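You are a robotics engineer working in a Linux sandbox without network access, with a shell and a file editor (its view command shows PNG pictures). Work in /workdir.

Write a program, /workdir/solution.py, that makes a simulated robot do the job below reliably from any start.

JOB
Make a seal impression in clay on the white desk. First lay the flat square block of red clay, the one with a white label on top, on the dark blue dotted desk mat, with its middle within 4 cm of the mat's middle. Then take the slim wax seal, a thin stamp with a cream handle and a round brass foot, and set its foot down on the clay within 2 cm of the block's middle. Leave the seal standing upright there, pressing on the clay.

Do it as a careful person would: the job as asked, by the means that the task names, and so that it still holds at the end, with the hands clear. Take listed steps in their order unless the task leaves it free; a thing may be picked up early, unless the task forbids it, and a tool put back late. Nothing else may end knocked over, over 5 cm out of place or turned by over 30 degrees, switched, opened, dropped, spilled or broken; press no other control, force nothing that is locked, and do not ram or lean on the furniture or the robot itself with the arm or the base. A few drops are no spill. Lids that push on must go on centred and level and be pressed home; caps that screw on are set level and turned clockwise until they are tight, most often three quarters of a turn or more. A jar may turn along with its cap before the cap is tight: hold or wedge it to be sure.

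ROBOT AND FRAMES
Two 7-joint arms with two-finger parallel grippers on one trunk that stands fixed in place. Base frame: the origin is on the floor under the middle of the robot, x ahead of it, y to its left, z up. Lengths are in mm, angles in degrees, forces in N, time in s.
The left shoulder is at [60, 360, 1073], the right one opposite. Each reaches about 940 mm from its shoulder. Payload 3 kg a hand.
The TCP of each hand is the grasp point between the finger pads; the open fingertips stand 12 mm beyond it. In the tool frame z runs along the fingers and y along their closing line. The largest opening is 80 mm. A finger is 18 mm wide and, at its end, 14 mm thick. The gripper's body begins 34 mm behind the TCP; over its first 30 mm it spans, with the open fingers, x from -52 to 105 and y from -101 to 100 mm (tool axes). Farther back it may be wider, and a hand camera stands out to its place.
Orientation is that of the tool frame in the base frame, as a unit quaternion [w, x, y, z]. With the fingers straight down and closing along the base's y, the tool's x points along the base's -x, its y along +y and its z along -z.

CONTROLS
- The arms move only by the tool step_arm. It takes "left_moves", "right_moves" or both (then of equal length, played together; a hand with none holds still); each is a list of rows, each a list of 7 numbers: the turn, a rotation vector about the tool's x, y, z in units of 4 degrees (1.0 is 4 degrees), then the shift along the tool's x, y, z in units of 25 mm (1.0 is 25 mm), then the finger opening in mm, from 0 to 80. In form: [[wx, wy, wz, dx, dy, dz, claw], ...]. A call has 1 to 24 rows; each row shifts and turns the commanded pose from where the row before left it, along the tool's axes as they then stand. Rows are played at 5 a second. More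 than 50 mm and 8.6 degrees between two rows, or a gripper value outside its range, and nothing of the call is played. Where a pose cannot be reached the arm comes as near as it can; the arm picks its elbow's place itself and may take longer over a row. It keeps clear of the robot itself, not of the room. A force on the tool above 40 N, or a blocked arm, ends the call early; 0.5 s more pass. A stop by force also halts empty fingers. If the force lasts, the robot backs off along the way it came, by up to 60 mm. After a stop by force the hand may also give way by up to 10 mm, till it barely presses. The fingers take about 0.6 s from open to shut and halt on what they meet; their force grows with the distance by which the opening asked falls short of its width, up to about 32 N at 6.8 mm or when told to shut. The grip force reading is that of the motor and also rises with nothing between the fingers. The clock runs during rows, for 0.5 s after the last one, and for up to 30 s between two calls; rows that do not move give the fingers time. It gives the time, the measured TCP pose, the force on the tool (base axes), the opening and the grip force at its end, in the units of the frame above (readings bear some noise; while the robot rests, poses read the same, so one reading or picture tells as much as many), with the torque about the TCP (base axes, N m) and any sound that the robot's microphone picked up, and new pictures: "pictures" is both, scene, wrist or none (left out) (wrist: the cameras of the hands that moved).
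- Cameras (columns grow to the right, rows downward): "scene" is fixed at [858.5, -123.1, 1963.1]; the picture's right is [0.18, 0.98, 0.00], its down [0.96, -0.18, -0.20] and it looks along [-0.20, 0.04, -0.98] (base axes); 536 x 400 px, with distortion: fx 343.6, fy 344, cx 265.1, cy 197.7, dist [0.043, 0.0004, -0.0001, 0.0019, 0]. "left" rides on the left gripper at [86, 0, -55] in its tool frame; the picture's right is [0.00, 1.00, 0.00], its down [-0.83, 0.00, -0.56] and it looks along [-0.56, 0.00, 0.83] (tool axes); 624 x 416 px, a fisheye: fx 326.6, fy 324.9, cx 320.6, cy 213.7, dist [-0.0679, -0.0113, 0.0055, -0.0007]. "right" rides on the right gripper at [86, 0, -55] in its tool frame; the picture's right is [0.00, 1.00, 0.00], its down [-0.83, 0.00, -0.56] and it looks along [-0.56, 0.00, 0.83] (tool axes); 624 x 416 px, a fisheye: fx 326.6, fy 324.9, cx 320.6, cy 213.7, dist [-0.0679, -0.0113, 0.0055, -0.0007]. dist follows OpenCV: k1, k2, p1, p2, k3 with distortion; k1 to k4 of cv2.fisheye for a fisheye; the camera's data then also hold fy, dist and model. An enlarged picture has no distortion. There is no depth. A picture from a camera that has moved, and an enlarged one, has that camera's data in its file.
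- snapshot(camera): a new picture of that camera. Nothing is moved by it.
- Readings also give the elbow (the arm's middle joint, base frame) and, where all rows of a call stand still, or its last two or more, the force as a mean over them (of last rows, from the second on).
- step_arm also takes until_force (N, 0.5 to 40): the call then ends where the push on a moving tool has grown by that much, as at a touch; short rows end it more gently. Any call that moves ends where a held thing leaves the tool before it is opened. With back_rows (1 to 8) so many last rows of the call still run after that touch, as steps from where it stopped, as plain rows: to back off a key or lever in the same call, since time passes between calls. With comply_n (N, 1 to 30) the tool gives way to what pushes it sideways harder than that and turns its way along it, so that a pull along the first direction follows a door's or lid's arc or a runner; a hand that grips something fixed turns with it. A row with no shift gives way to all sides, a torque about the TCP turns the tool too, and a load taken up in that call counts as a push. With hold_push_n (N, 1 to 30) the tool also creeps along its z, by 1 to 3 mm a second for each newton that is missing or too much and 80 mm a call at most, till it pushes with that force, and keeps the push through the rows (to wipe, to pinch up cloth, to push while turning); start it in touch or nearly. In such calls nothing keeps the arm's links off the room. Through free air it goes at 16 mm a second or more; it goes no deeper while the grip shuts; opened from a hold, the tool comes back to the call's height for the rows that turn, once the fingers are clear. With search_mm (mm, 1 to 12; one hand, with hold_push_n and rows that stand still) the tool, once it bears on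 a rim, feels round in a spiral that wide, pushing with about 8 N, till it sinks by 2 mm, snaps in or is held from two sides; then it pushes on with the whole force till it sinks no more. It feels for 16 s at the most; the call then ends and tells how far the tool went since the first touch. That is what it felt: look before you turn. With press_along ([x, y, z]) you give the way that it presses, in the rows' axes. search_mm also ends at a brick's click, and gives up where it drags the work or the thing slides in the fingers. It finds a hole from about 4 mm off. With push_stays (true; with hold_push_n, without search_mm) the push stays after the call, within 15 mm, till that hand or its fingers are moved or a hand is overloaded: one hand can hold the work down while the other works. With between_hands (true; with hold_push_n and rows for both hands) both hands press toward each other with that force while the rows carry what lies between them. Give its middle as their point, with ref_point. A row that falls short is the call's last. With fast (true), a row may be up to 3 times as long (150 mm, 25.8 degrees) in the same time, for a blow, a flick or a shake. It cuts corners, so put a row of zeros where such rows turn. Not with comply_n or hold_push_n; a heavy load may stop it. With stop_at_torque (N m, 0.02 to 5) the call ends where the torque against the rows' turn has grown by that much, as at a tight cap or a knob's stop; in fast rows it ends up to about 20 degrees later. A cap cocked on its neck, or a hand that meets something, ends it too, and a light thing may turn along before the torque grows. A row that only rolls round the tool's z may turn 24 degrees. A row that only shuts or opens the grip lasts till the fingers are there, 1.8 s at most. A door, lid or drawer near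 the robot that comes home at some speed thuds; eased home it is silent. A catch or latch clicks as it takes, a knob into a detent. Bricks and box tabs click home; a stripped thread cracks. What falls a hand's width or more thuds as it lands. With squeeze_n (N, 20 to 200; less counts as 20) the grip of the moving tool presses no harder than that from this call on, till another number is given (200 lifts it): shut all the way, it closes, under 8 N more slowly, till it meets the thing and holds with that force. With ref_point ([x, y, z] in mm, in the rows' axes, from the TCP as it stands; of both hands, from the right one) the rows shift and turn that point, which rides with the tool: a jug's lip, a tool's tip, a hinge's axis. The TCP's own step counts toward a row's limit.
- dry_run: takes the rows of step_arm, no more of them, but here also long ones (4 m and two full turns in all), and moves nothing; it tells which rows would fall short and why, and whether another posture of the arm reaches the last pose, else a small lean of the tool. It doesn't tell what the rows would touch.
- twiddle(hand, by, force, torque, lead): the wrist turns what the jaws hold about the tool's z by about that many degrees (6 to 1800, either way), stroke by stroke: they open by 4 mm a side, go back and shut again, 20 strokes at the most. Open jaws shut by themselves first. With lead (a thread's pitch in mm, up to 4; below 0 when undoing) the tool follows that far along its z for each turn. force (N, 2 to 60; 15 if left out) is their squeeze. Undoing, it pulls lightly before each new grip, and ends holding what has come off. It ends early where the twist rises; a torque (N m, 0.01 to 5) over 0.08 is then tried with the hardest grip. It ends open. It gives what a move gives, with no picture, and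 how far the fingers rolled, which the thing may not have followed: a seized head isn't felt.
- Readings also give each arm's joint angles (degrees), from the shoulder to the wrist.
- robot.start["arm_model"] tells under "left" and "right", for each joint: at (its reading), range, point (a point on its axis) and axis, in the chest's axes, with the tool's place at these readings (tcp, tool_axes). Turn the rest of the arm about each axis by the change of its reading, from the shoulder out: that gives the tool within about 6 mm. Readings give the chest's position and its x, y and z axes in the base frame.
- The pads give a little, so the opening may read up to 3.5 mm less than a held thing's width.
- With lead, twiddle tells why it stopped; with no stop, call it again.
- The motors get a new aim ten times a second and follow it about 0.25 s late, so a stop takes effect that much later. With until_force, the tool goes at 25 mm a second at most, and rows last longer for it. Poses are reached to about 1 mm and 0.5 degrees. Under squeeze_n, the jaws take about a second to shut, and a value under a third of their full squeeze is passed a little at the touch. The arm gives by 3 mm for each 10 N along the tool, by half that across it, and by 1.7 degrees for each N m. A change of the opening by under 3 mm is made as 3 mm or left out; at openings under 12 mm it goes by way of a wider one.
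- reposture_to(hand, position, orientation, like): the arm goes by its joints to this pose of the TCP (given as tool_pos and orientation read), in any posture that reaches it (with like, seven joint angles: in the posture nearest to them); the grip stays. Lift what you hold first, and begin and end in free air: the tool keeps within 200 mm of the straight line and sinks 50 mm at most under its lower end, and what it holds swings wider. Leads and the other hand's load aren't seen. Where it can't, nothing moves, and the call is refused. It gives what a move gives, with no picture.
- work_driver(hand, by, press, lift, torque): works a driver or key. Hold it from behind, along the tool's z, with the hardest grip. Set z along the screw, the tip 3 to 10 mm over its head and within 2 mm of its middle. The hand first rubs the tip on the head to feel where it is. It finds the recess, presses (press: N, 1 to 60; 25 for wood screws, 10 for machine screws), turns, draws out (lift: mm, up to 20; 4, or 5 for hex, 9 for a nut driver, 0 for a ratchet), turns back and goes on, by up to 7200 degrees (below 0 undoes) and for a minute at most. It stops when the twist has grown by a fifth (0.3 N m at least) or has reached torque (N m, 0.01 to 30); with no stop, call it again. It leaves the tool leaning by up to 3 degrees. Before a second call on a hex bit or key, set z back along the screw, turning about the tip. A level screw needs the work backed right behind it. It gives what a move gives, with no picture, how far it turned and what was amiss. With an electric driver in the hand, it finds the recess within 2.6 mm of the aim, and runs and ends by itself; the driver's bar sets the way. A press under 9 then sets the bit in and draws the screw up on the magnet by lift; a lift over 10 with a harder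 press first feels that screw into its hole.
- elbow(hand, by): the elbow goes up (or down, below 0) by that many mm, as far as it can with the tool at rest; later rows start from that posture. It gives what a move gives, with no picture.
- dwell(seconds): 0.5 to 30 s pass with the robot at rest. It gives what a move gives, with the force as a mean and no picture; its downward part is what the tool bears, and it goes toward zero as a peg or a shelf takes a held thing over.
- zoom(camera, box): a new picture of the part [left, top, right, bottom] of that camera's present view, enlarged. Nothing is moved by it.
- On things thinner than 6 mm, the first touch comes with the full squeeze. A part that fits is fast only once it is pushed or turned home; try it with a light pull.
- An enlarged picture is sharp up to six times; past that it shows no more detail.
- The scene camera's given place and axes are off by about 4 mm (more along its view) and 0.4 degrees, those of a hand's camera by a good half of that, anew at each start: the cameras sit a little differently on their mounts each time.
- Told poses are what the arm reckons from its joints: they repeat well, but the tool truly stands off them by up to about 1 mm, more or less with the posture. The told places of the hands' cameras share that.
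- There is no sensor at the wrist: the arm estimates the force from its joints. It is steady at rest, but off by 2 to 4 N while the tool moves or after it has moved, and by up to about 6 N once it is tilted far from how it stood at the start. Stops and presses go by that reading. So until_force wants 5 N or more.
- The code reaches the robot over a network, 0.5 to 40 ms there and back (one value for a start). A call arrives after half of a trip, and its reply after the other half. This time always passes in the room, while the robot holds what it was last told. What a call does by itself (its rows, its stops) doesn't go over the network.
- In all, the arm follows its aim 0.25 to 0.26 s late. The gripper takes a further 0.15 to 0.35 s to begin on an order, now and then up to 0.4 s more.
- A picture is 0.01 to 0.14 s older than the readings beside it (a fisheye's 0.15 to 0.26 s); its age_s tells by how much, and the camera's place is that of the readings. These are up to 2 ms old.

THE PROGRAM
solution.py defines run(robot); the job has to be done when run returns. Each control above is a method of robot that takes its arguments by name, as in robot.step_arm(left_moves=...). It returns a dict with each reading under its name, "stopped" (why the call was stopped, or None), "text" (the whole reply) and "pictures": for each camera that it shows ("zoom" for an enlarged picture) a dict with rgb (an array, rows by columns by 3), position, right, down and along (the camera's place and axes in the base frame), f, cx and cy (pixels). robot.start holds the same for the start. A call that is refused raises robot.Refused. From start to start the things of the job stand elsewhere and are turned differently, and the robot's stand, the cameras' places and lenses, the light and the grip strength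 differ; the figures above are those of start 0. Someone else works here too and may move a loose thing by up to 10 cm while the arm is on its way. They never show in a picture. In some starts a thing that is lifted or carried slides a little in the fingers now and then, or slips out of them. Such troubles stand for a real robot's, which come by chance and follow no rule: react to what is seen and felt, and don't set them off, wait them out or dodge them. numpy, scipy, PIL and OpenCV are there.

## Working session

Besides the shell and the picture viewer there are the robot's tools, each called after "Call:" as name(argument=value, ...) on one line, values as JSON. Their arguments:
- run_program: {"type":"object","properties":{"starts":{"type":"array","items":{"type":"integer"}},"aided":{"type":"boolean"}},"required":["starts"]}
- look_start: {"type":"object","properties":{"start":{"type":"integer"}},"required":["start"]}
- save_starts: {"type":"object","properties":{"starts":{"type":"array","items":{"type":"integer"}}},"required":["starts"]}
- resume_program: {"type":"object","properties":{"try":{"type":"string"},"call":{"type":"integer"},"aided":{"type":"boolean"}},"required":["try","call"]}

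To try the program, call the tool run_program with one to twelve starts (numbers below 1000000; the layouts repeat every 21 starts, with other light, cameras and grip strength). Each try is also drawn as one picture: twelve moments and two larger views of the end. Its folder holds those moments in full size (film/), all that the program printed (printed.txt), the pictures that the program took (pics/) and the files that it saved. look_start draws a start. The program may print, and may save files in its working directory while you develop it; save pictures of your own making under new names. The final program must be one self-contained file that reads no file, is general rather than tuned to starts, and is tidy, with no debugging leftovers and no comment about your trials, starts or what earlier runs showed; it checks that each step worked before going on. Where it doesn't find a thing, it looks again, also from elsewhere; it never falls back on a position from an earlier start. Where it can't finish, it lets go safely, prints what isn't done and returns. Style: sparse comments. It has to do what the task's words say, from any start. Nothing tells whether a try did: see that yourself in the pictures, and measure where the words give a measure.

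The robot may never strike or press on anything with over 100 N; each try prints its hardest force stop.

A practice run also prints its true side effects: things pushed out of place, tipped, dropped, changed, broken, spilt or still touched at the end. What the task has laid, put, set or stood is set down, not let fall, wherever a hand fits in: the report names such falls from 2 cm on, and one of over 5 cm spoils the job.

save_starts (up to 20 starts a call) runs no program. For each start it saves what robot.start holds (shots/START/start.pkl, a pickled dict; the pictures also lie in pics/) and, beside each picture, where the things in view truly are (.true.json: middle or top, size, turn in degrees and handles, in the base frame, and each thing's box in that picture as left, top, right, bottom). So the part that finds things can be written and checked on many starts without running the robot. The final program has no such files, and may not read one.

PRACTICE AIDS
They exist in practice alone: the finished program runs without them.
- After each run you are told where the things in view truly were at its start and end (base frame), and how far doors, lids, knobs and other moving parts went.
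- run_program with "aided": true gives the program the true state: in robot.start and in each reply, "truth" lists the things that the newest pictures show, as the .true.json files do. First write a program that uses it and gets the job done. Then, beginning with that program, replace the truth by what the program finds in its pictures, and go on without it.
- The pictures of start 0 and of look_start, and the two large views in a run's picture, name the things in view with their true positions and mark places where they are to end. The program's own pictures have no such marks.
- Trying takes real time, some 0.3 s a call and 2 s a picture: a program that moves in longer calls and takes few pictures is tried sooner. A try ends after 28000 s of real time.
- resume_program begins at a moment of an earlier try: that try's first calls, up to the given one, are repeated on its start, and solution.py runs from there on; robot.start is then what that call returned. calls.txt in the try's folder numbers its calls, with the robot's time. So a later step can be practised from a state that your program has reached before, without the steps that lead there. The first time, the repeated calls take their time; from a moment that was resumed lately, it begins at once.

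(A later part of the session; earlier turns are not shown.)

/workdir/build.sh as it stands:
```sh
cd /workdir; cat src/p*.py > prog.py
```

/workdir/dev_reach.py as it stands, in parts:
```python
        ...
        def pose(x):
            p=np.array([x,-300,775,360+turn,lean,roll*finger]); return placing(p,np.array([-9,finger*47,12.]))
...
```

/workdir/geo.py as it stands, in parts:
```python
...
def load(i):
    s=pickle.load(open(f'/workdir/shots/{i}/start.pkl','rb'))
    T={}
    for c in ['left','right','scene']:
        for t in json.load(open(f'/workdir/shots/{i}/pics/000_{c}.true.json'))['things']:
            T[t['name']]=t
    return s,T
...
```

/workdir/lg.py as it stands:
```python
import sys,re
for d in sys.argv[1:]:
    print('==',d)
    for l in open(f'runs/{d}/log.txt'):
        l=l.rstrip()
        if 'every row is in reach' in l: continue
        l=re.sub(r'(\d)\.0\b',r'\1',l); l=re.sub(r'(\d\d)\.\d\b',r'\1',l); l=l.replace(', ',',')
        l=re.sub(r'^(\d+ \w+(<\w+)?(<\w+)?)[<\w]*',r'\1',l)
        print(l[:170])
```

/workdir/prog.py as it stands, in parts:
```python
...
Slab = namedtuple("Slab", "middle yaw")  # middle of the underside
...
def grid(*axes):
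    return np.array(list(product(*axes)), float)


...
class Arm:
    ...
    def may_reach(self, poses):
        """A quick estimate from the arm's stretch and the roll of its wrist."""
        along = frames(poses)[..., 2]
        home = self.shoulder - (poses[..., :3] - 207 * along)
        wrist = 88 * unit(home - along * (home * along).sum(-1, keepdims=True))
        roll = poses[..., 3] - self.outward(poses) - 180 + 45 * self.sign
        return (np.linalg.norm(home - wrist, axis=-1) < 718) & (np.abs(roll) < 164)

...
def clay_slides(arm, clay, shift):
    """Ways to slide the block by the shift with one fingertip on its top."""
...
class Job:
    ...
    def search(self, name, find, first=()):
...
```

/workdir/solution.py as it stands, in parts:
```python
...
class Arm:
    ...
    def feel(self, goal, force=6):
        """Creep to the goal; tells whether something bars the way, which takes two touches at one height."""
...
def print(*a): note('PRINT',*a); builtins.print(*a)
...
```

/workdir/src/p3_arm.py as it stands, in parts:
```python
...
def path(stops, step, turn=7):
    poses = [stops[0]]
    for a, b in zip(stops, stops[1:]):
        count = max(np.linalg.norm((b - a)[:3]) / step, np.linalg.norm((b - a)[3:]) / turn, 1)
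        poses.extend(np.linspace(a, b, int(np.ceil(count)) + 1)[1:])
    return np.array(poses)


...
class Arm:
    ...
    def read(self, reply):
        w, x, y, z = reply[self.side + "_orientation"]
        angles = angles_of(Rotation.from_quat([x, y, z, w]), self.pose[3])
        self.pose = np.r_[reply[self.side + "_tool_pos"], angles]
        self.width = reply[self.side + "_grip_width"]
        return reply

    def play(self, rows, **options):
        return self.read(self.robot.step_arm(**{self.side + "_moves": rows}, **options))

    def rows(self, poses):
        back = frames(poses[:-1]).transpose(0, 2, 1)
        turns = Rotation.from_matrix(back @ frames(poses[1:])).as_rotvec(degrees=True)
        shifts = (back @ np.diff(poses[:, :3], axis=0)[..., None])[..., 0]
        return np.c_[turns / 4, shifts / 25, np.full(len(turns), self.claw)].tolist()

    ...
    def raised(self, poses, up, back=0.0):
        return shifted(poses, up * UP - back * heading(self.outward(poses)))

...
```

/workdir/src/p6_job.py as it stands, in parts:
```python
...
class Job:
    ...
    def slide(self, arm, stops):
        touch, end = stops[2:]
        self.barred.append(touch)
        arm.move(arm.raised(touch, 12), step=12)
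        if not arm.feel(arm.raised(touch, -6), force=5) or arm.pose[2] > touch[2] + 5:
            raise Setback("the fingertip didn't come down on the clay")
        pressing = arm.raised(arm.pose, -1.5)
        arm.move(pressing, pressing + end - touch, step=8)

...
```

```bash
cd /workdir; python lg.py 037_start511 | grep -B3 -A1 "fingertip didn't" | cut -c1-200; python lg.py 037_start511 | grep -A3 "move<slide" | tail -8 | cut -c1-200
```

```text
28 move<slide<lay_clay 60 r H795 [946,-384,792] [324,48,-0] F [-1,-0.8,1.3] w 79  clay[992,-348,758]y-28.0t0 wax [529,292,790]y-24.0t0
29 move<feel<slide 62 r H781 [945,-383,780] [324,48,0.1] F [1.6,-1.4,2.1] w 79 stopped in row 4 (right hand): the force on the tool changed by as muc clay[992,-348,758]y-
30 move<feel<slide 63 r H781 [945,-384,780] [324,48,0.4] F [-0.1,-0.7,4.3] w 79  clay[992,-348,758]y-28.0t0 wax [529,292,790]y-24.0t0
PRINT Setback: the fingertip didn't come down on the clay
31 move<withdraw 64 r H824 [944,-384,819] [324,48,-0.1] F [-0.4,0.2,0.5] w 79  clay[992,-348,758]y-28.0t0 wax [529,292,790]y-24.0t0
--
    find_clay [[994,-346,750],-29] 0.1
42 move<slide<lay_clay 79 r H766 [956,-392,798] [348,56,-11] F [-0.1,0.5,0.9] w 79  clay[992,-348,758]y-28.0t0 wax [529,292,790]y-24.0t0
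43 move<feel<slide 81 r H753 [956,-391,789] [348,56,-12] F [-0.4,0.6,-1] w 79  clay[992,-348,758]y-28.0t0 wax [529,292,790]y-24.0t0
PRINT Setback: the fingertip didn't come down on the clay
44 move<withdraw 82 r H792 [955,-393,822] [349,55,-12] F [0,0.4,0.1] w 79  clay[992,-348,758]y-28.0t0 wax [529,292,790]y-24.0t0
--
    find_clay [[993,-345,750],-28] 0.1
55 move<slide<lay_clay 99 r H825 [951,-304,793] [24,48,0.5] F [1.4,0.6,-0.3] w 79  clay[992,-348,758]y-28.0t0 wax [529,292,790]y-24.0t0
56 move<feel<slide 100 r H814 [949,-304,780] [25,48,-0.4] F [0.9,0.3,0.6] w 79  clay[992,-348,758]y-28.0t0 wax [529,292,790]y-24.0t0
PRINT Setback: the fingertip didn't come down on the clay
57 move<withdraw 102 r H851 [949,-304,820] [25,48,-0.5] F [1.2,1.6,-0.4] w 79  clay[992,-348,758]y-28.0t0 wax [529,292,790]y-24.0t0
--
80 move<slide<lay_clay 134 r H796 [946,-384,792] [324,47,0.5] F [-2.3,-0.5,0.2] w 79  clay[992,-348,758]y-28.0t0 wax [529,292,790]y-24.0t0
81 move<feel<slide 136 r H781 [945,-383,780] [324,48,0.5] F [0.4,-0.3,1.8] w 79 stopped in row 4 (right hand): the force on the tool changed by as muc clay[992,-347,758]y
82 move<feel<slide 137 r H781 [945,-384,780] [324,48,0.1] F [1.6,-0.2,3.6] w 79  clay[992,-347,758]y-28.0t0 wax [529,292,790]y-24.0t0
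PRINT Setback: the fingertip didn't come down on the clay
83 move<withdraw 138 r H824 [944,-384,819] [325,48,-0.3] F [1,-0.5,-1.5] w 79  clay[992,-347,758]y-28.0t0 wax [529,292,790]y-24.0t0
--
97 move<slide<lay_clay 153 r H765 [955,-393,798] [348,56,-11] F [-0.3,0.5,1.8] w 79  clay[992,-347,758]y-28.0t0 wax [529,292,790]y-24.0t0
98 move<feel<slide 154 r H754 [955,-392,787] [348,56,-12] F [-1.4,-0.7,-1] w 79 stopped in row 4 (right hand): the arm was blocked; the commanded pose clay[992,-347,758]y
99 move<feel<slide 155 r H753 [956,-391,790] [348,56,-11] F [0,-0.6,-0.1] w 79  clay[992,-347,758]y-28.0t0 wax [529,292,790]y-24.0t0
PRINT Setback: the fingertip didn't come down on the clay
100 move<withdraw 157 r H792 [956,-393,822] [348,56,-12] F [0.6,0.1,-0.9] w 79  clay[992,-347,758]y-28.0t0 wax [529,292,790]y-24.0t0
--
    find_clay [[993,-346,750],-28] 0.1
111 move<slide<lay_clay 172 r H826 [951,-304,792] [24,47,0.2] F [0.4,0.4,-1.3] w 79  clay[992,-347,758]y-28.0t0 wax [529,292,790]y-24.0t0
112 move<feel<slide 174 r H814 [950,-304,780] [25,48,-0.7] F [1,1,0.2] w 79  clay[992,-347,758]y-28.0t0 wax [529,292,790]y-24.0t0
PRINT Setback: the fingertip didn't come down on the clay
113 move<withdraw 175 r H852 [950,-305,821] [25,47,-0.8] F [0.7,0,-1.1] w 79  clay[992,-347,758]y-28.0t0 wax [529,292,790]y-24.0t0
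--
137 move<slide<lay_clay 217 r H824 [950,-304,792] [25,48,-0.4] F [1.6,-1.4,-1.3] w 79  clay[992,-347,758]y-28.0t0 wax [529,292,790]y-24.0t0
138 move<feel<slide 219 r H813 [948,-304,780] [25,48,-0.4] F [1.3,1.4,-0.4] w 79 stopped in row 4 (right hand): the force on the tool changed by as muc clay[992,-347,758]
139 move<feel<slide 220 r H814 [949,-303,780] [25,48,-0.1] F [1.9,-1.3,0.8] w 79 stopped in row 2 (right hand): the force on the tool changed by as muc clay[992,-347,758]
140 move<slide<lay_clay 223 r H856 [847,-302,780] [25,32,-0.3] F [1.8,0.1,4.4] w 79  clay[895,-348,758]y-28.0t0 wax [529,292,790]y-24.0t0
141 move<withdraw 225 r H897 [847,-302,820] [24,32,0.3] F [1.4,-0.6,-1.7] w 79  clay[894,-348,758]y-28.0t0 wax [529,292,790]y-24.0t0
142 move<travel<withdraw 229 r H1150 [459,-379,989] [0,0.2,-0.1] F [1.2,0,0.4] w 79  clay[894,-348,758]y-28.0t0 wax [529,292,790]y-24.0t0
143 locate_mat snapshot clay[894,-348,758]y-28.0t0 wax [529,292,790]y-24.0t0
```

```bash
cd /workdir; sh build.sh; cat src/p1_head.py src/p2_vision.py src/p3_arm.py > solution.py; cat >> solution.py <<'E'

def run(robot):
    arm=Arm(robot,'right'); arm.claw=80
    p0=arm.pose.copy()
    print(np.round(p0,1))
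    for dz in (-18,):
        poses=path([arm.pose,arm.raised(p0,dz)],5)
        print(robot.dry_run(right_moves=arm.rows(poses))['text'])
        r=arm.play(arm.rows(poses),until_force=5); print(np.round(arm.pose,1), r['text'][:700])
    r=arm.read(robot.dwell(seconds=1)); print(np.round(arm.pose,1), r['right_ft_force'], r['right_wrist_torque'])
    for k in range(4):
        r=arm.play(arm.rows(np.array([arm.pose,arm.raised(arm.pose,-2)]))); print(np.round(arm.pose,1), r['stopped'], r['right_ft_force'], r['right_wrist_torque'], r['right_joint angles'])
E
```

```text
(no output)
```

Call:
resume_program(try="037_start511", call=55, aided=true)

```text
start 511: the program ran to its end; ended at 105 s after 7 calls; force stops 0; side effects: clay is still touched; picture: runs/038_start511/film.png
truly, at the start (base frame, mm): clay block middle [885.0, -343.0, 758.0], turned -48.0 degrees; dotted desk mat middle [633.0, -75.0, 751.0], turned 180.0 degrees; wax seal middle [529.0, 292.0, 790.0], turned -24.0 degrees; note pad middle [620.0, -460.0, 774.0], turned 171.0 degrees; order pad middle [640.0, -468.0, 766.0], turned -176.0 degrees; spiral sketchbook middle [635.0, -470.0, 756.0], turned 177.0 degrees; staple box middle [870.0, -70.0, 794.0], turned 180.0 degrees; binder clip middle [933.0, 111.0, 756.0], turned -157.0 degrees; stapler arm middle [933.0, -16.0, 792.0], turned to -0.0 degrees (shut 0.0, open 6.0); binder clip middle [935.0, 81.0, 756.0], turned 158.0 degrees; binder clip middle [938.0, 51.0, 756.0], turned 174.0 degrees; clip case lid middle [980.0, 86.0, 771.0], turned to -0.0 degrees (shut 0.0, open 110.0); binder clip middle [977.0, 114.0, 756.0], turned -175.0 degrees; binder clip middle [980.0, 85.0, 756.0], turned -176.0 degrees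; stapler middle [940.0, -15.0, 765.0], turned -84.0 degrees; clip case middle [980.0, 85.0, 759.0], turned -175.0 degrees
truly, at the end (base frame, mm): clay block middle [992.0, -348.0, 758.0], turned -28.0 degrees; dotted desk mat middle [633.0, -75.0, 751.0], turned 180.0 degrees; wax seal middle [529.0, 292.0, 790.0], turned -24.0 degrees; sticker pack middle [950.0, -130.0, 830.0], turned 180.0 degrees; clear organiser middle [950.0, -100.0, 817.0], turned -180.0 degrees; envelope pack middle [974.0, -73.0, 815.0], turned -180.0 degrees; staple box middle [870.0, -70.0, 794.0], turned 180.0 degrees; pen holder middle [975.0, -560.0, 812.0], turned 180.0 degrees; flower pen middle [955.0, -535.0, 872.0], turned -180.0 degrees; stapler arm middle [933.0, -16.0, 792.0], turned to -0.0 degrees (shut 0.0, open 6.0); stapler middle [940.0, -15.0, 765.0], turned -84.0 degrees; gel pen middle [990.0, -600.0, 829.0], turned -180.0 degrees; flower pen middle [935.0, -585.0, 855.0], turned -180.0 degrees; order pad middle [639.0, -469.0, 766.0], turned -176.0 degrees; spiral sketchbook middle [635.0, -470.0, 756.0], turned 177.0 degrees; binder clip middle [938.0, 51.0, 756.0], turned 174.0 degrees
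truly, parts that move: stapler arm turns from 0 (shut) to 6 (open) degrees: -0 at the start, -0 to -0 on the way, -0 at the end; clip case lid turns from 0 (shut) to 110 (open) degrees: -0 at the start, -0 to -0 on the way, -0 at the end; pen case lid turns from 0 (shut) to 110 (open) degrees: -0 at the start, -0 to -0 on the way, -0 at the end; desk lamp power button slides from 0 (shut) to 2 (open) mm: -0 at the start, -0 to -0 on the way, -0 at the end
[ 9.520e+02 -3.047e+02  7.929e+02  2.430e+01  4.830e+01  5.000e-01]
right hand would fall short: row 4 (row 4: joint 1, 2 at its end (1 is at the shoulder); short by 6.0 mm and 0.0 degrees; no clear posture reaches the last pose from here)
[ 9.499e+02 -3.055e+02  7.808e+02  2.440e+01  4.820e+01  3.000e-01] t: 100.9
left_tool_pos: [460.1, 379.7, 989.8]
left_orientation: [-0.001, 0.001, 1.0, 0.0]
left_ft_force: [-0.7, -1.9, 0.0]
left_wrist_torque: [0.38, -0.23, -0.05]
left_grip_width: 80.0
left_grasp_force: 0.2
left_joint angles: [6.0, -19.1, -9.0, 151.9, -4.0, 47.1, 0.2]
left_elbow: [35.2, 375.9, 1398.1]
right_tool_pos: [949.9, -305.5, 780.8]
right_orientation: [-0.089, 0.892, 0.194, 0.399]
right_ft_force: [1.2, -0.5, 2.2]
right_wrist_torque: [-0.05, 0.19, 0.24]
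right_grip_width: 79.8
right_grasp_force: 0.0
right_joint angles: [163.2, -99.7, -116.6, 33.2, -52.1, 20.7, -205.3]
right_elbow: [374.1, -377.1, 982.9]
right hand out of reach, approached as far as the arm can: row 4 (row 4: joint 1, 2 
[ 9.501e+02 -3.056e+02  7.806e+02  2.470e+01  4.840e+01 -1.000e-01] [1.0, 1.1, 3.0] [-0.15, 0.11, 0.12]
[ 9.498e+02 -3.052e+02  7.805e+02  2.470e+01  4.840e+01 -2.000e-01] None [0.6, 0.2, 3.4] [-0.14, -0.05, 0.12] [163.4, -99.7, -117.0, 33.1, -52.1, 20.4, -205.3]
[ 9.495e+02 -3.056e+02  7.803e+02  2.500e+01  4.860e+01 -7.000e-01] None [0.8, 0.2, 6.5] [-0.27, -0.04, 0.12] [163.1, -99.6, -117.4, 33.7, -52.3, 19.9, -204.9]
[ 949.7 -306.6  779.7   25.3   48.7   -1.1] None [1.2, -0.1, 7.7] [-0.2, -0.01, 0.14] [163.4, -99.4, -118.3, 33.4, -50.9, 19.5, -205.6]
[ 949.7 -306.5  779.7   25.3   48.7   -1.1] None [0.9, 0.2, 8.5] [-0.25, -0.15, 0.12] [163.4, -99.4, -118.4, 33.4, -50.9, 19.5, -205.6]
```

```bash
cd /workdir; cat t_cover.py | head -60; cat > t_lean.py <<'E'
import pickle, numpy as np
from prog import *
class R: start=pickle.load(open('shots/0/start.pkl','rb'))
arm=Arm(R,'right')
opts=grid((-1, 1), range(-60, 61, 12), range(8, 57, 8), (0, 12), (0, 9, 15, 19, 22))
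for L in (32,40,48,56):
    best=0
    for d in range(860,980,2):
        clay=Slab(np.array([60+d,-340,750.]),0)
        plans,c=clay_slides(arm,clay,np.array([-70.,0,0]))
        ok=arm.may_reach(plans[:,1:]).all(1)&(opts[:,2]==L)
        if ok.any(): best=d
    print(L,best)
E
python t_lean.py
```

```text
import pickle,sys,numpy as np,prog as P
from prog import *
from geo import load
from multiprocessing import Pool
clouds=[]
import glob
for f in sorted(glob.glob('runs/02[2-9]*/keep.pkl')+glob.glob('runs/01[5-8]*/keep.pkl')):
    K,ob,mat=pickle.load(open(f,'rb'))
    if ob is not None: clouds.append((f,ob,mat))
class R:
    def __init__(s,st): s.start=st
def one(i):
    st,T=load(i); rng=np.random.default_rng(i); m=np.array(T['dotted desk mat']['centre']); c=np.array(T['clay block']['centre'])
    f,ob,mat=clouds[i%len(clouds)]; ob=ob+(m-mat[0])*[1,1,0]
    job=Job(R(st)); job.mat=Slab(np.r_[m[:2],750.],0.); job.room=Room(ob); arm=job.arms[1]; arm.reaches=lambda s:True
    out=[]
    while len(out)<14:
        d=rng.uniform(50,100)*heading(rng.uniform(0,360)); p=np.r_[c[:2],750.]+d; clay=Slab(p,wrap(T['clay block']['yaw'],90.))
        sk=clay_skin(clay); rel=sk-m
        if (np.hypot(rel[:,0]-344,rel[:,1]+485)<66).any() or ((rel[:,0]<146)&(rel[:,1]<-292)).any() or ((rel[:,0]>208)&(rel[:,1]>-79)).any() or (np.hypot(rel[:,0]-300,rel[:,1]+640)<70).any(): continue
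        p[2]=level_at(job.mat,p); seq=''
        for _ in range(4):
            try: s=job.plan_for_clay(arm,clay)
            except Setback: seq+='X'; break
            if len(s)==3:
                keep=arm.pose; arm.pose=s[2]; frame=frames(arm.pose); held=Slab(clay.middle,arm.pose[3])
                skin = np.concatenate([hand_skin(CLAY_SIDE), (clay_skin(held) - arm.pose[:3]) @ frame])
                plans,costs=clay_routes(arm,(job.mat.middle-held.middle)*[1,1,0]); margin = min(8, job.room.around(plans[0][0], skin) - 2)
                r=job.choose(arm,plans,costs,skin=skin,margin=margin); z=arm.pose[2]; arm.pose=keep
                seq+='g'+('X' if r is None else str(round(r[0][2]-z))); break
            seq+='s%d'%s[2][4]; clay=Slab(clay.middle+(s[3]-s[2])[:3],clay.yaw)
        out.append((i,(p-m)[:2].round().tolist(),round(apart(p,arm.shoulder)),round(clay.yaw),seq))
    return out
if __name__=='__main__':
    res=sum(Pool(4).map(one,range(21)),[])
    from collections import Counter; print(Counter(r[-1] for r in res))
    for r in res:
        if r[-1][-1]=='X': print(r)
32 918
40 930
48 938
56 944
```

```bash
cd /workdir; python - <<'E'
import re
p='src/p5_plans.py'; s=open(p).read()
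s=s.replace("range(8, 57, 8), (0, 12)","range(8, 49, 8), (0, 12)")
open(p,'w').write(s)
p='src/p6_job.py'; s=open(p).read()
s=s.replace("""        if not arm.feel(arm.raised(touch, -6), force=5) or arm.pose[2] > touch[2] + 5:
""","""        arm.feel(arm.raised(touch, -7), force=5)
        if abs(arm.pose[2] - touch[2]) > 5:
""")
open(p,'w').write(s)
E
sh build.sh; cat mk.sh; grep -n "far" -A16 dev_fault.py | head -60; tail -3 runs/037_start505/solution.py; grep -n "^FAULTS\|FAULTS *=" runs/037_start505/solution.py; python t_cover.py
```

```text
cd /workdir; sh build.sh; cat prog.py dev_log.py dev_fault.py > solution.py; echo "FAULTS=$1" >> solution.py
12:    if kind=='far':
13-        arm=job.arms[1]; c=truth('clay block'); job.withdraw(arm); out=arm.outward(c)+direction; d=heading(out)
14-        a=np.r_[(c-62*d)[:2],770,360+out,30,0]; b=np.r_[(arm.shoulder+885*unit((c+60*d-arm.shoulder)*[1,1,0]))[:2],772,360+out,46,0]
15-        arm.move(np.r_[arm.pose[:3],360+out,0,0]); arm.grip(0); arm.claw=1; arm.move(arm.raised(a,90,40),a); arm.move(b,step=10,touch=20); arm.move(arm.raised(arm.pose,60,50)); arm.grip(OPEN); note('PRINT fault injected')
16-    if kind=='topple_start':
17-        knock(job,job.arms[0],truth('wax seal'),direction,825,length=50); job.seal_handled=False
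18-    if kind in('topple_end','shove_end'):
19-        real=job.move_seal
20-        def move_seal(*a,**k):
21-            real(*a,**k)
22-            if not done:
23-                done.append(1); job.robot.snapshot(camera='scene')
24-                if kind=='topple_end': knock(job,job.arms[0],truth('wax seal'),direction,843,length=50)
25-        job.move_seal=move_seal
26-    if kind in('shove_clay','shove_carry'):
27-        real=job.move_seal if kind=='shove_clay' else job.press
28-        def f(*a,**k):
            return real(arm,goal)
        job.travel=travel
FAULTS={816:('far',0),583:('far',10),529:('far',-10),599:('far',15)}
1233:FAULTS={816:('far',0),583:('far',10),529:('far',-10),599:('far',15)}
Counter({'g18': 231, 's40g18': 29, 's48g18': 13, 'X': 8, 's24g18': 6, 's32g18': 4, 'g32': 3})
(3, [377.0, -321.0], 950, 9, 'X')
(5, [368.0, -239.0], 941, 5, 'X')
(5, [376.0, -233.0], 949, 5, 'X')
(13, [369.0, -347.0], 942, -17, 'X')
(13, [361.0, -342.0], 934, -17, 'X')
(16, [363.0, -307.0], 939, 36, 'X')
(18, [390.0, -332.0], 964, 39, 'X')
(18, [383.0, -343.0], 958, 39, 'X')
```

```bash
cd /workdir; sh mk.sh "{816:('far',0),583:('far',10),529:('far',-10)}"; tail -1 solution.py
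```

```text
FAULTS={816:('far',0),583:('far',10),529:('far',-10)}
```

Call:
run_program(starts=[505,511,509,1011], aided=true)

```text
start 505: the program ran to its end; ended at 189 s after 113 calls; force stops 0; side effects: none; picture: runs/039_start505/film.png
truly, at the start (base frame, mm): clay block middle [917.0, -340.0, 758.0], turned 90.0 degrees; dotted desk mat middle [683.0, -75.0, 751.0], turned 180.0 degrees; wax seal middle [816.0, 348.0, 790.0], turned -174.0 degrees; note pad middle [670.0, -460.0, 774.0], turned 171.0 degrees; order pad middle [690.0, -468.0, 766.0], turned -176.0 degrees; spiral sketchbook middle [685.0, -470.0, 756.0], turned 177.0 degrees; staple box middle [920.0, -70.0, 794.0], turned 180.0 degrees
truly, at the end (base frame, mm): clay block middle [688.0, -73.0, 761.0], turned 92.0 degrees; dotted desk mat middle [683.0, -75.0, 751.0], turned 180.0 degrees; wax seal middle [687.0, -71.0, 809.0], turned 149.0 degrees; note pad middle [670.0, -460.0, 774.0], turned 171.0 degrees; order pad middle [690.0, -468.0, 766.0], turned -176.0 degrees; spiral sketchbook middle [685.0, -470.0, 756.0], turned 177.0 degrees; spiral diary middle [680.0, -700.0, 775.0], turned 176.0 degrees; fineliner middle [689.0, -705.0, 791.0], turned -177.0 degrees
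truly, parts that move: pen case lid turns from 0 (shut) to 110 (open) degrees: -0 at the start, -0 to -0 on the way, -0 at the end; stapler arm turns from 0 (shut) to 6 (open) degrees: -0 at the start, -0 to -0 on the way, -0 at the end; desk lamp power button slides from 0 (shut) to 2 (open) mm: -0 at the start, -0 to -0 on the way, -0 at the end; clip case lid turns from 0 (shut) to 110 (open) degrees: -0 at the start, -0 to -0 on the way, -0 at the end
Done: the seal stands on the clay.

start 511: the program ran to its end; ended at 117 s after 70 calls; force stops 0; side effects: none; picture: runs/039_start511/film.png
truly, at the start (base frame, mm): clay block middle [885.0, -343.0, 758.0], turned -48.0 degrees; dotted desk mat middle [633.0, -75.0, 751.0], turned 180.0 degrees; wax seal middle [529.0, 292.0, 790.0], turned -24.0 degrees; note pad middle [620.0, -460.0, 774.0], turned 171.0 degrees; order pad middle [640.0, -468.0, 766.0], turned -176.0 degrees; spiral sketchbook middle [635.0, -470.0, 756.0], turned 177.0 degrees; staple box middle [870.0, -70.0, 794.0], turned 180.0 degrees; binder clip middle [933.0, 111.0, 756.0], turned -157.0 degrees; stapler arm middle [933.0, -16.0, 792.0], turned to -0.0 degrees (shut 0.0, open 6.0); binder clip middle [935.0, 81.0, 756.0], turned 158.0 degrees; binder clip middle [938.0, 51.0, 756.0], turned 174.0 degrees; clip case lid middle [980.0, 86.0, 771.0], turned to -0.0 degrees (shut 0.0, open 110.0); binder clip middle [977.0, 114.0, 756.0], turned -175.0 degrees; binder clip middle [980.0, 85.0, 756.0], turned -176.0 degrees; stapler middle [940.0, -15.0, 765.0], turned -84.0 degrees; clip case middle [980.0, 85.0, 759.0], turned -175.0 degrees
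truly, at the end (base frame, mm): clay block middle [632.0, -76.0, 761.0], turned -45.0 degrees; dotted desk mat middle [633.0, -75.0, 751.0], turned -180.0 degrees; wax seal middle [632.0, -75.0, 809.0], turned -53.0 degrees; note pad middle [620.0, -460.0, 774.0], turned 171.0 degrees; order pad middle [640.0, -468.0, 766.0], turned -176.0 degrees; spiral sketchbook middle [635.0, -470.0, 756.0], turned 177.0 degrees; fineliner middle [639.0, -705.0, 791.0], turned -177.0 degrees; spiral diary middle [630.0, -700.0, 775.0], turned 176.0 degrees; pen case lid middle [640.0, -719.0, 805.0], turned to -0.0 degrees (shut 0.0, open 110.0); fineliner middle [640.0, -720.0, 791.0], turned -177.0 degrees; pen case middle [640.0, -720.0, 793.0], turned -177.0 degrees; card folder middle [640.0, -700.0, 758.0], turned -178.0 degrees; fineliner middle [641.0, -735.0, 791.0], turned -177.0 degrees
truly, parts that move: stapler arm turns from 0 (shut) to 6 (open) degrees: -0 at the start, -0 to -0 on the way, -0 at the end; clip case lid turns from 0 (shut) to 110 (open) degrees: -0 at the start, -0 to -0 on the way, -0 at the end; pen case lid turns from 0 (shut) to 110 (open) degrees: -0 at the start, -0 to -0 on the way, -0 at the end; desk lamp power button slides from 0 (shut) to 2 (open) mm: -0 at the start, -0 to -0 on the way, -0 at the end
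Done: the seal stands on the clay.

start 509: the program ran to its end; ended at 164 s after 100 calls; force stops 0; side effects: none; picture: runs/039_start509/film.png
truly, at the start (base frame, mm): clay block middle [923.0, -395.0, 758.0], turned -85.0 degrees; dotted desk mat middle [633.0, -125.0, 751.0], turned 180.0 degrees; wax seal middle [583.0, 262.0, 790.0], turned -9.0 degrees; note pad middle [620.0, -510.0, 774.0], turned 171.0 degrees; order pad middle [640.0, -518.0, 766.0], turned -176.0 degrees; spiral sketchbook middle [635.0, -520.0, 756.0], turned 177.0 degrees; spiral diary middle [630.0, -750.0, 775.0], turned 176.0 degrees; fineliner middle [639.0, -755.0, 791.0], turned -177.0 degrees
truly, at the end (base frame, mm): clay block middle [632.0, -128.0, 761.0], turned -85.0 degrees; dotted desk mat middle [633.0, -125.0, 751.0], turned -180.0 degrees; wax seal middle [631.0, -127.0, 809.0], turned -39.0 degrees; note pad middle [620.0, -510.0, 774.0], turned 171.0 degrees; order pad middle [640.0, -518.0, 766.0], turned -176.0 degrees; spiral sketchbook middle [635.0, -520.0, 756.0], turned 177.0 degrees
truly, parts that move: stapler arm turns from 0 (shut) to 6 (open) degrees: -0 at the start, -0 to -0 on the way, -0 at the end; clip case lid turns from 0 (shut) to 110 (open) degrees: -0 at the start, -0 to -0 on the way, -0 at the end
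Setback: the thing slipped out of the fingers
Done: the seal stands on the clay.

start 1011: the program ran to its end; ended at 128 s after 79 calls; force stops 0; side effects: none; picture: runs/039_start1011/film.png
truly, at the start (base frame, mm): clay block middle [926.0, -372.0, 758.0], turned 99.0 degrees; dotted desk mat middle [633.0, -75.0, 751.0], turned 180.0 degrees; wax seal middle [762.0, 349.0, 790.0], turned 102.0 degrees; sliding window middle [496.0, -987.0, 1087.0], slid to 0.0 (shut 0.0, open 450.0); painted stone middle [185.0, -922.0, 769.0], turned 180.0 degrees; pen case lid middle [640.0, -720.0, 805.0], turned to -0.0 degrees (shut 0.0, open 110.0); fineliner middle [639.0, -705.0, 791.0], turned -177.0 degrees; fineliner middle [640.0, -720.0, 791.0], turned -177.0 degrees; pen case middle [640.0, -720.0, 793.0], turned -177.0 degrees; spiral diary middle [630.0, -700.0, 775.0], turned 176.0 degrees; fineliner middle [640.0, -735.0, 791.0], turned -177.0 degrees; card folder middle [640.0, -700.0, 758.0], turned -178.0 degrees; market leaflet middle [-40.0, -862.0, 883.0], its own corners [[20.0, -832.0, 797.0], [-100.0, -832.0, 797.0], [-100.0, -869.0, 976.0], [20.0, -869.0, 976.0]], 21% lying open; staple box middle [870.0, -70.0, 794.0], turned 180.0 degrees
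truly, at the end (base frame, mm): clay block middle [641.0, -78.0, 761.0], turned 100.0 degrees; dotted desk mat middle [633.0, -75.0, 751.0], turned 180.0 degrees; wax seal middle [641.0, -78.0, 809.0], turned 68.0 degrees; note pad middle [620.0, -460.0, 774.0], turned 171.0 degrees; order pad middle [640.0, -468.0, 766.0], turned -176.0 degrees; spiral sketchbook middle [635.0, -470.0, 756.0], turned 177.0 degrees; spiral diary middle [630.0, -700.0, 775.0], turned 176.0 degrees; fineliner middle [639.0, -705.0, 791.0], turned -177.0 degrees; pen case lid middle [640.0, -720.0, 805.0], turned to -0.0 degrees (shut 0.0, open 110.0); fineliner middle [640.0, -720.0, 791.0], turned -177.0 degrees; pen case middle [640.0, -720.0, 793.0], turned -177.0 degrees; card folder middle [640.0, -700.0, 758.0], turned -178.0 degrees; fineliner middle [640.0, -735.0, 791.0], turned -177.0 degrees
truly, parts that move: sliding window slides from 0 (shut) to 450 (open) mm: 0 at the start, 0 to 0 on the way, 0 at the end; pen case lid turns from 0 (shut) to 110 (open) degrees: -0 at the start, -0 to -0 on the way, -0 at the end; stapler arm turns from 0 (shut) to 6 (open) degrees: -0 at the start, -0 to -0 on the way, -0 at the end; desk lamp power button slides from 0 (shut) to 2 (open) mm: -0 at the start, -0 to -0 on the way, -0 at the end; clip case lid turns from 0 (shut) to 110 (open) degrees: -0 at the start, -0 to -0 on the way, -0 at the end
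Setback: the thing slipped out of the fingers
Done: the seal stands on the clay.
```

```bash
cd /workdir; for s in 505 511 509 1011; do echo == $s; python lg.py 039_start$s | grep -E "slide|PRINT|take|carry" | cut -c1-190; python lg.py 039_start$s | grep -o " H[0-9]*" | tr -d ' H' | sort -n | head -1; done
```

```text
== 505
PRINT fault injected
31 move<slide<lay_clay 63 r H799 [947,-379,800] [337,47,-12] F [-1.1,-1.2,0.9] w 79  clay[984,-338,758]y91.0t0 wax [816,348,790]y-174.0t0
32 move<feel<slide 64 r H794 [947,-380,795] [337,47,-12] F [-1.5,-0.8,1.3] w 79  clay[984,-338,758]y91.0t0 wax [816,348,790]y-174.0t0
33 move<feel<slide 65 r H790 [945,-379,791] [337,47,-12] F [-1.6,0,2.7] w 79  clay[984,-338,758]y91.0t0 wax [816,348,790]y-174.0t0
34 move<slide<lay_clay 68 r H856 [885,-359,791] [337,32,-11] F [0.6,-1.2,1.4] w 79  clay[984,-338,758]y91.0t0 wax [816,348,790]y-174.0t0
46 move<slide<lay_clay 86 r H834 [953,-288,800] [13,48,11] F [-0.1,1.9,1.9] w 79  clay[984,-338,758]y91.0t0 wax [816,348,790]y-174.0t0
47 move<feel<slide 87 r H825 [950,-289,791] [14,48,11] F [-0.9,1.3,2.1] w 79  clay[984,-338,758]y91.0t0 wax [816,348,790]y-174.0t0
48 move<slide<lay_clay 89 r H870 [891,-263,791] [13,32,11] F [0.5,-0.3,1.2] w 79  clay[984,-338,758]y91.0t0 wax [816,348,790]y-174.0t0
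58 move<slide<lay_clay 106 r H851 [944,-292,792] [25,40,0.2] F [-0.8,2.8,3.6] w 79  clay[984,-338,758]y91.0t0 wax [816,348,790]y-174.0t0
59 move<feel<slide 107 r H840 [943,-292,780] [25,39,-0.1] F [3,1.3,3.4] w 80 stopped in row 4 (right hand): the force on the tool changed by as muc clay[985,-339,758]y92.
60 move<feel<slide 108 r H840 [943,-293,780] [25,39,-0.5] F [0.5,1.9,4.6] w 79 stopped in row 2 (right hand): the force on the tool changed by as muc clay[985,-339,758]y9
61 move<slide<lay_clay 111 r H854 [879,-268,779] [26,32,-1.2] F [2.1,0.1,7.5] w 80  clay[919,-316,758]y92.0t0 wax [816,348,790]y-174.0t0
71 move<take<lay_clay 125 r H906 [908,-313,805] [1.7,22,-0.1] F [-2.1,-0.6,1.7] w 79  clay[917,-316,758]y92.0t0 wax [816,348,790]y-174.0t0
72 move<feel<take 128 r H872 [918,-313,767] [2,21,-0] F [-0.6,-0.9,2.7] w 79  clay[917,-316,758]y92.0t0 wax [816,348,790]y-174.0t0
73 look<take<lay_clay 129 r H873 [918,-313,768] [2.1,21,-0.1] F [-0.9,0.1,2.3] w 79  clay[917,-316,758]y92.0t0 wax [816,348,790]y-174.0t0
74 grip<take<lay_clay 131 r H873 [917,-313,768] [2,21,0.1] F [-0.8,0.1,2.3] w 55  clay[917,-314,758]y92.0t0 wax [816,348,790]y-174.0t0
76 move<carry<lay_clay 135 r H887 [688,-72,787] [1.8,21,0.4] F [0.3,-0.7,-1.1] w 55  clay[688,-73,777]y92.0t0 wax [816,348,790]y-174.0t0
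96 move<take<move_seal 162 l H981 [806,347,851] [179,-15,0.4] F [-0.1,0.5,-0.9] w 80  clay[688,-73,761]y92.0t0 wax [816,348,790]y-174.0t0
97 move<feel<take 164 l H945 [815,348,815] [179,-15,-0.4] F [-0.4,0.8,0.1] w 80  clay[688,-73,761]y92.0t0 wax [816,348,790]y-174.0t0
98 look<take<move_seal 165 l H945 [815,348,814] [179,-15,-0.4] F [-0.5,1,0.5] w 80  clay[688,-73,761]y92.0t0 wax [816,348,790]y-174.0t0
99 grip<take<move_seal 167 l H945 [815,348,814] [179,-15,-0.4] F [-0.5,1,0.4] w 20  clay[688,-73,761]y92.0t0 wax [816,349,790]y-175.0t1
101 move<carry<carry_seal 172 l H994 [686,-69,861] [145,-15,0.4] F [-0.3,0.9,-0.9] w 20  clay[688,-73,761]y92.0t0 wax [688,-70,837]y151.0t2
103 move<carry<press 174 l H994 [687,-71,862] [145,-15,0.4] F [-0.8,1.1,-0.3] w 20  clay[688,-73,761]y92.0t0 wax [688,-72,838]y151.0t2
PRINT Done: the seal stands on the clay.
790
== 511
PRINT fault injected
28 move<take<lay_clay 57 r H916 [830,-391,805] [327,18,-0.1] F [1.1,0.3,-0.9] w 79  clay[838,-393,758]y-48.0t0 wax [529,292,790]y-24.0t0
29 move<feel<take 59 r H880 [840,-392,767] [326,17,0.1] F [1.2,-0.4,0.5] w 79  clay[838,-393,758]y-48.0t0 wax [529,292,790]y-24.0t0
30 look<take<lay_clay 60 r H880 [840,-392,768] [326,17,0.1] F [1.2,-0.2,0.5] w 79  clay[838,-393,758]y-48.0t0 wax [529,292,790]y-24.0t0
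31 grip<take<lay_clay 62 r H880 [840,-392,768] [326,17,0.1] F [1.3,-0.3,0.5] w 60  clay[839,-391,758]y-46.0t0 wax [529,292,790]y-24.0t0
33 move<carry<lay_clay 67 r H916 [632,-78,783] [327,17,-0.2] F [1.1,-0.1,-0.6] w 60  clay[631,-76,774]y-46.0t0 wax [529,292,790]y-24.0t0
53 move<take<move_seal 91 l H984 [520,296,852] [172,-14,0] F [-0.7,-2.4,0.8] w 80  clay[632,-76,761]y-45.0t0 wax [529,292,790]y-24.0t0
54 move<feel<take 93 l H944 [530,295,814] [172,-15,0] F [-0.5,-0.7,1.3] w 80  clay[632,-76,761]y-45.0t0 wax [529,292,790]y-24.0t0
55 look<take<move_seal 94 l H945 [530,294,814] [172,-15,0] F [-0.1,-0.5,1.2] w 80  clay[632,-76,761]y-45.0t0 wax [529,292,790]y-24.0t0
56 grip<take<move_seal 96 l H945 [529,294,814] [172,-15,-0.4] F [-0.4,-0.8,0] w 20  clay[632,-76,761]y-45.0t0 wax [529,294,790]y-24.0t2
58 move<carry<carry_seal 101 l H992 [629,-73,860] [142,-15,-0.2] F [0.7,0.3,0] w 20  clay[632,-76,761]y-45.0t0 wax [628,-74,837]y-53.0t2
60 move<carry<press 103 l H993 [634,-74,861] [142,-15,-0.1] F [0,-0.7,-0.6] w 20  clay[632,-76,761]y-45.0t0 wax [633,-75,838]y-53.0t2
PRINT Done: the seal stands on the clay.
793
== 509
PRINT fault injected
28 move<slide<lay_clay 60 r H852 [947,-338,793] [23,39,-0.3] F [0.1,3.7,3.1] w 79  clay[983,-381,758]y-82.0t0 wax [583,262,790]y-9.0t0
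29 move<feel<slide 62 r H842 [947,-337,781] [23,40,-0.6] F [0.2,2.1,4.3] w 79 stopped in row 4 (right hand): the force on the tool changed by as muc clay[984,-381,758]y-8
30 move<feel<slide 63 r H841 [947,-337,781] [23,40,-0.7] F [1.1,1.5,3] w 79 stopped in row 2 (right hand): the force on the tool changed by as muc clay[984,-381,758]y-82.
31 move<slide<lay_clay 66 r H852 [844,-337,780] [23,32,-0.8] F [0.2,2.4,5.4] w 79  clay[879,-381,758]y-82.0t0 wax [583,262,790]y-9.0t0
41 move<take<lay_clay 80 r H908 [867,-382,805] [7.6,21,0] F [2.3,2,0.8] w 79  clay[878,-381,758]y-82.0t0 wax [583,262,790]y-9.0t0
42 move<feel<take 82 r H872 [878,-381,768] [7.7,21,0] F [-0.7,1.4,2.2] w 79  clay[878,-381,758]y-82.0t0 wax [583,262,790]y-9.0t0
43 look<take<lay_clay 83 r H873 [878,-381,768] [7.7,21,0] F [-0.7,1.5,2.2] w 79  clay[878,-381,758]y-82.0t0 wax [583,262,790]y-9.0t0
44 grip<take<lay_clay 85 r H873 [878,-382,768] [7.6,22,-0.1] F [0.4,2.6,0.9] w 55  clay[878,-381,758]y-82.0t0 wax [583,262,790]y-9.0t0
46 move<carry<lay_clay 86 r H883 [837,-339,786] [7.5,22,-0.6] F [1.6,1.8,0.5] w 48 stopped in row 5 (right hand): the held thing left the tool; the comma clay[864,-365,75
47 grip<move<carry 88 r H883 [837,-339,785] [7.6,22,-0.4] F [0.6,1.8,2.9] w 60  clay[864,-365,758]y-85.0t0 wax [583,262,790]y-9.0t0
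PRINT Setback: the thing slipped out of the fingers
58 move<take<lay_clay 103 r H907 [853,-366,806] [5.4,21,-0.1] F [-0.4,2.5,2.7] w 79  clay[864,-365,758]y-85.0t0 wax [583,262,790]y-9.0t0
59 move<feel<take 105 r H868 [864,-366,768] [4.9,22,0.1] F [-2.5,3.6,3] w 79  clay[864,-365,758]y-85.0t0 wax [583,262,790]y-9.0t0
60 look<take<lay_clay 106 r H868 [864,-366,768] [4.9,22,0.1] F [-2.1,3.6,2.4] w 79  clay[864,-365,758]y-85.0t0 wax [583,262,790]y-9.0t0
61 grip<take<lay_clay 108 r H868 [864,-366,768] [4.9,22,0.1] F [-2,3.6,2.6] w 55  clay[864,-365,758]y-85.0t0 wax [583,262,790]y-9.0t0
63 move<carry<lay_clay 112 r H888 [632,-129,786] [4.9,22,-0] F [-1.2,1.9,1.2] w 55  clay[632,-128,774]y-85.0t2 wax [583,262,790]y-9.0t0
83 move<take<move_seal 136 l H984 [573,264,852] [169,-15,0.2] F [-1.7,1.3,-0.4] w 79  clay[632,-128,761]y-85.0t0 wax [583,262,790]y-9.0t0
84 move<feel<take 138 l H946 [583,262,814] [169,-15,0.2] F [1.4,-0.7,0] w 79  clay[632,-128,761]y-85.0t0 wax [583,262,790]y-9.0t0
85 look<take<move_seal 139 l H946 [582,262,814] [169,-15,0.2] F [1.5,-0.7,-0.1] w 79  clay[632,-128,761]y-85.0t0 wax [583,262,790]y-9.0t0
86 grip<take<move_seal 142 l H946 [582,261,814] [169,-15,-0] F [0.7,3,-2.2] w 20  clay[632,-128,761]y-85.0t0 wax [583,262,790]y-9.0t0
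88 move<carry<carry_seal 147 l H990 [626,-128,859] [139,-15,0] F [1.6,0.1,-0.1] w 20  clay[632,-128,761]y-85.0t0 wax [627,-128,835]y-39.0t0
90 move<carry<press 149 l H990 [631,-127,858] [139,-15,0] F [1.2,2,-0.2] w 20  clay[632,-128,761]y-85.0t0 wax [632,-127,834]y-39.0t0
PRINT Done: the seal stands on the clay.
810
== 1011
20 move<take<lay_clay 40 r H899 [917,-372,806] [8,26,0] F [0.6,0,1.5] w 79  clay[926,-372,758]y99.0t0 wax [762,349,790]y102.0t0
21 move<feel<take 43 r H870 [927,-371,769] [8.2,25,0.1] F [0.7,0.2,0.8] w 79  clay[926,-372,758]y99.0t0 wax [762,349,790]y102.0t0
22 look<take<lay_clay 44 r H870 [927,-372,768] [8.2,25,0] F [0.9,0.4,0.6] w 79  clay[926,-372,758]y99.0t0 wax [762,349,790]y102.0t0
23 grip<take<lay_clay 46 r H870 [927,-372,768] [8.1,25,0] F [1,0.3,0.8] w 55  clay[926,-372,758]y99.0t0 wax [762,349,790]y102.0t0
25 move<carry<lay_clay 49 r H867 [771,-209,786] [8.3,25,-0.3] F [0.8,0.6,0.3] w 25 stopped in row 13 (right hand): the held thing left the tool; the comm clay[793,-234,76
26 grip<move<carry 50 r H867 [771,-209,786] [8.3,25,-0.3] F [0.8,0.6,0.4] w 37  clay[793,-234,760]y100.0t4 wax [762,349,790]y102.0t0
PRINT Setback: the thing slipped out of the fingers
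37 move<take<lay_clay 65 r H903 [784,-235,806] [9.2,21,0.5] F [-0.2,0.2,0.3] w 79  clay[793,-234,760]y100.0t4 wax [762,349,790]y102.0t0
38 move<feel<take 67 r H863 [793,-234,767] [9.6,22,-0.2] F [0.4,0.7,0.4] w 79  clay[793,-234,760]y100.0t4 wax [762,349,790]y102.0t0
39 look<take<lay_clay 68 r H863 [793,-234,767] [9.6,22,-0.2] F [0.5,0.8,0.3] w 79  clay[793,-234,760]y100.0t4 wax [762,349,790]y102.0t0
40 grip<take<lay_clay 70 r H863 [793,-234,767] [9.6,22,-0.2] F [0.5,0.7,0.3] w 55  clay[794,-235,760]y100.0t4 wax [762,349,790]y102.0t0
42 move<carry<lay_clay 74 r H886 [642,-78,785] [9.5,21,-0.2] F [1.4,0.1,-0.5] w 55  clay[642,-78,778]y99.0t4 wax [762,349,790]y102.0t0
62 move<take<move_seal 99 l H982 [752,349,851] [179,-14,0] F [-0.2,-0.2,-0.3] w 79  clay[641,-78,761]y100.0t0 wax [762,349,790]y102.0t0
63 move<feel<take 101 l H944 [762,349,813] [179,-14,0] F [0.5,0,1.1] w 79  clay[641,-78,761]y100.0t0 wax [762,349,790]y102.0t0
64 look<take<move_seal 102 l H944 [762,349,813] [179,-14,0] F [0.4,0,1] w 79  clay[641,-78,761]y100.0t0 wax [762,349,790]y102.0t0
65 grip<take<move_seal 106 l H944 [762,349,813] [179,-14,0] F [0.5,0,1] w 20  clay[641,-78,761]y100.0t0 wax [762,350,790]y102.0t1
67 move<carry<carry_seal 111 l H991 [646,-76,860] [143,-15,0] F [-0.3,0.5,-0.9] w 20  clay[641,-78,761]y100.0t0 wax [647,-77,836]y66.0t1
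69 move<carry<press 113 l H992 [641,-77,860] [143,-15,0] F [0.7,-0.2,-1.3] w 20  clay[641,-78,761]y100.0t0 wax [642,-77,836]y66.0t1
PRINT Done: the seal stands on the clay.
863
```

```bash
cd /workdir; sh build.sh; cp prog.py solution.py; cp prog.py v040.py; python -m pyflakes solution.py 2>&1 | head; python - <<'E'
import ast,re
src=open('/workdir/solution.py').read(); t=ast.parse(src)
names=[n.name for n in ast.walk(t) if isinstance(n,(ast.FunctionDef,ast.ClassDef))]
for n in t.body:
    if isinstance(n,ast.Assign):
        names+=[x.id for tg in n.targets for x in ast.walk(tg) if isinstance(x,ast.Name)]
    if isinstance(n,(ast.Import,ast.ImportFrom)): names+=[a.asname or a.name for a in n.names]
print('unused:',[n for n in names if len(re.findall(r'\b'+n+r'\b',src))<2])
print('max line',max(map(len,src.splitlines())),len(src.splitlines()))
print([l for l in src.splitlines() if re.search(r'open\(|truth|pickle|print\(',l)])
E
diff v034.py solution.py
```

```text
python3.13: No module named pyflakes
unused: ['run']
max line 118 1125
['                print("Setback:", trouble)', '                print(f"The {arm.side} hand is not clear:", trouble)', '        print("Not done: " + self.missing if self.missing else "Done: the seal stands on the clay.")']
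413c413
<     return shifted(poses, -frames(poses) @ point)
---
>     return shifted(poses, -(frames(poses) @ point[..., None])[..., 0])
666c666
<     options = grid((-1, 1), range(-60, 61, 12), range(8, 57, 8), (0, 12), (0, 9, 15, 19, 22))
---
>     options = grid((-1, 1), range(-60, 61, 12), range(8, 49, 8), (0, 12), (0, 9, 15, 19, 22))
670d669
<     poses = np.c_[spots, arm.camera_ahead + outward + turn, lean, finger * roll]
672,674c671,679
<     poses = shifted(poses, -(frames(poses) @ tips[..., None])[..., 0])
<     plans = np.concatenate([coming_down(arm, poses), shifted(poses, shift)[:, None]], 1)
<     return plans, 0.3 * np.abs(lean - 26) + 0.1 * np.abs(turn) + 0.3 * roll + 0.06 * short ** 2
---
> 
>     def on_tip(places, leans):
>         return placing(np.c_[places, arm.camera_ahead + outward + turn, leans, finger * roll], tips)
> 
>     # A far lean brings the wrist low, so the hand rights itself on the way.
>     final = lean - np.clip(lean - 32, 0, 0.25 * np.linalg.norm(shift))
>     plans = np.concatenate([coming_down(arm, on_tip(spots, lean)), on_tip(spots + shift, final)[:, None]], 1)
>     costs = 0.3 * np.abs(lean - 26) + np.maximum(lean - 40, 0) + 0.1 * np.abs(turn) + 0.3 * roll + 0.06 * short ** 2
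>     return plans, costs
1017a1023
>         self.barred.append(touch)
1019,1020c1025,1026
<         if not arm.feel(arm.raised(touch, -6), force=5) or arm.pose[2] > touch[2] + 5:
<             self.barred.append(touch)
---
>         arm.feel(arm.raised(touch, -7), force=5)
>         if abs(arm.pose[2] - touch[2]) > 5:
```

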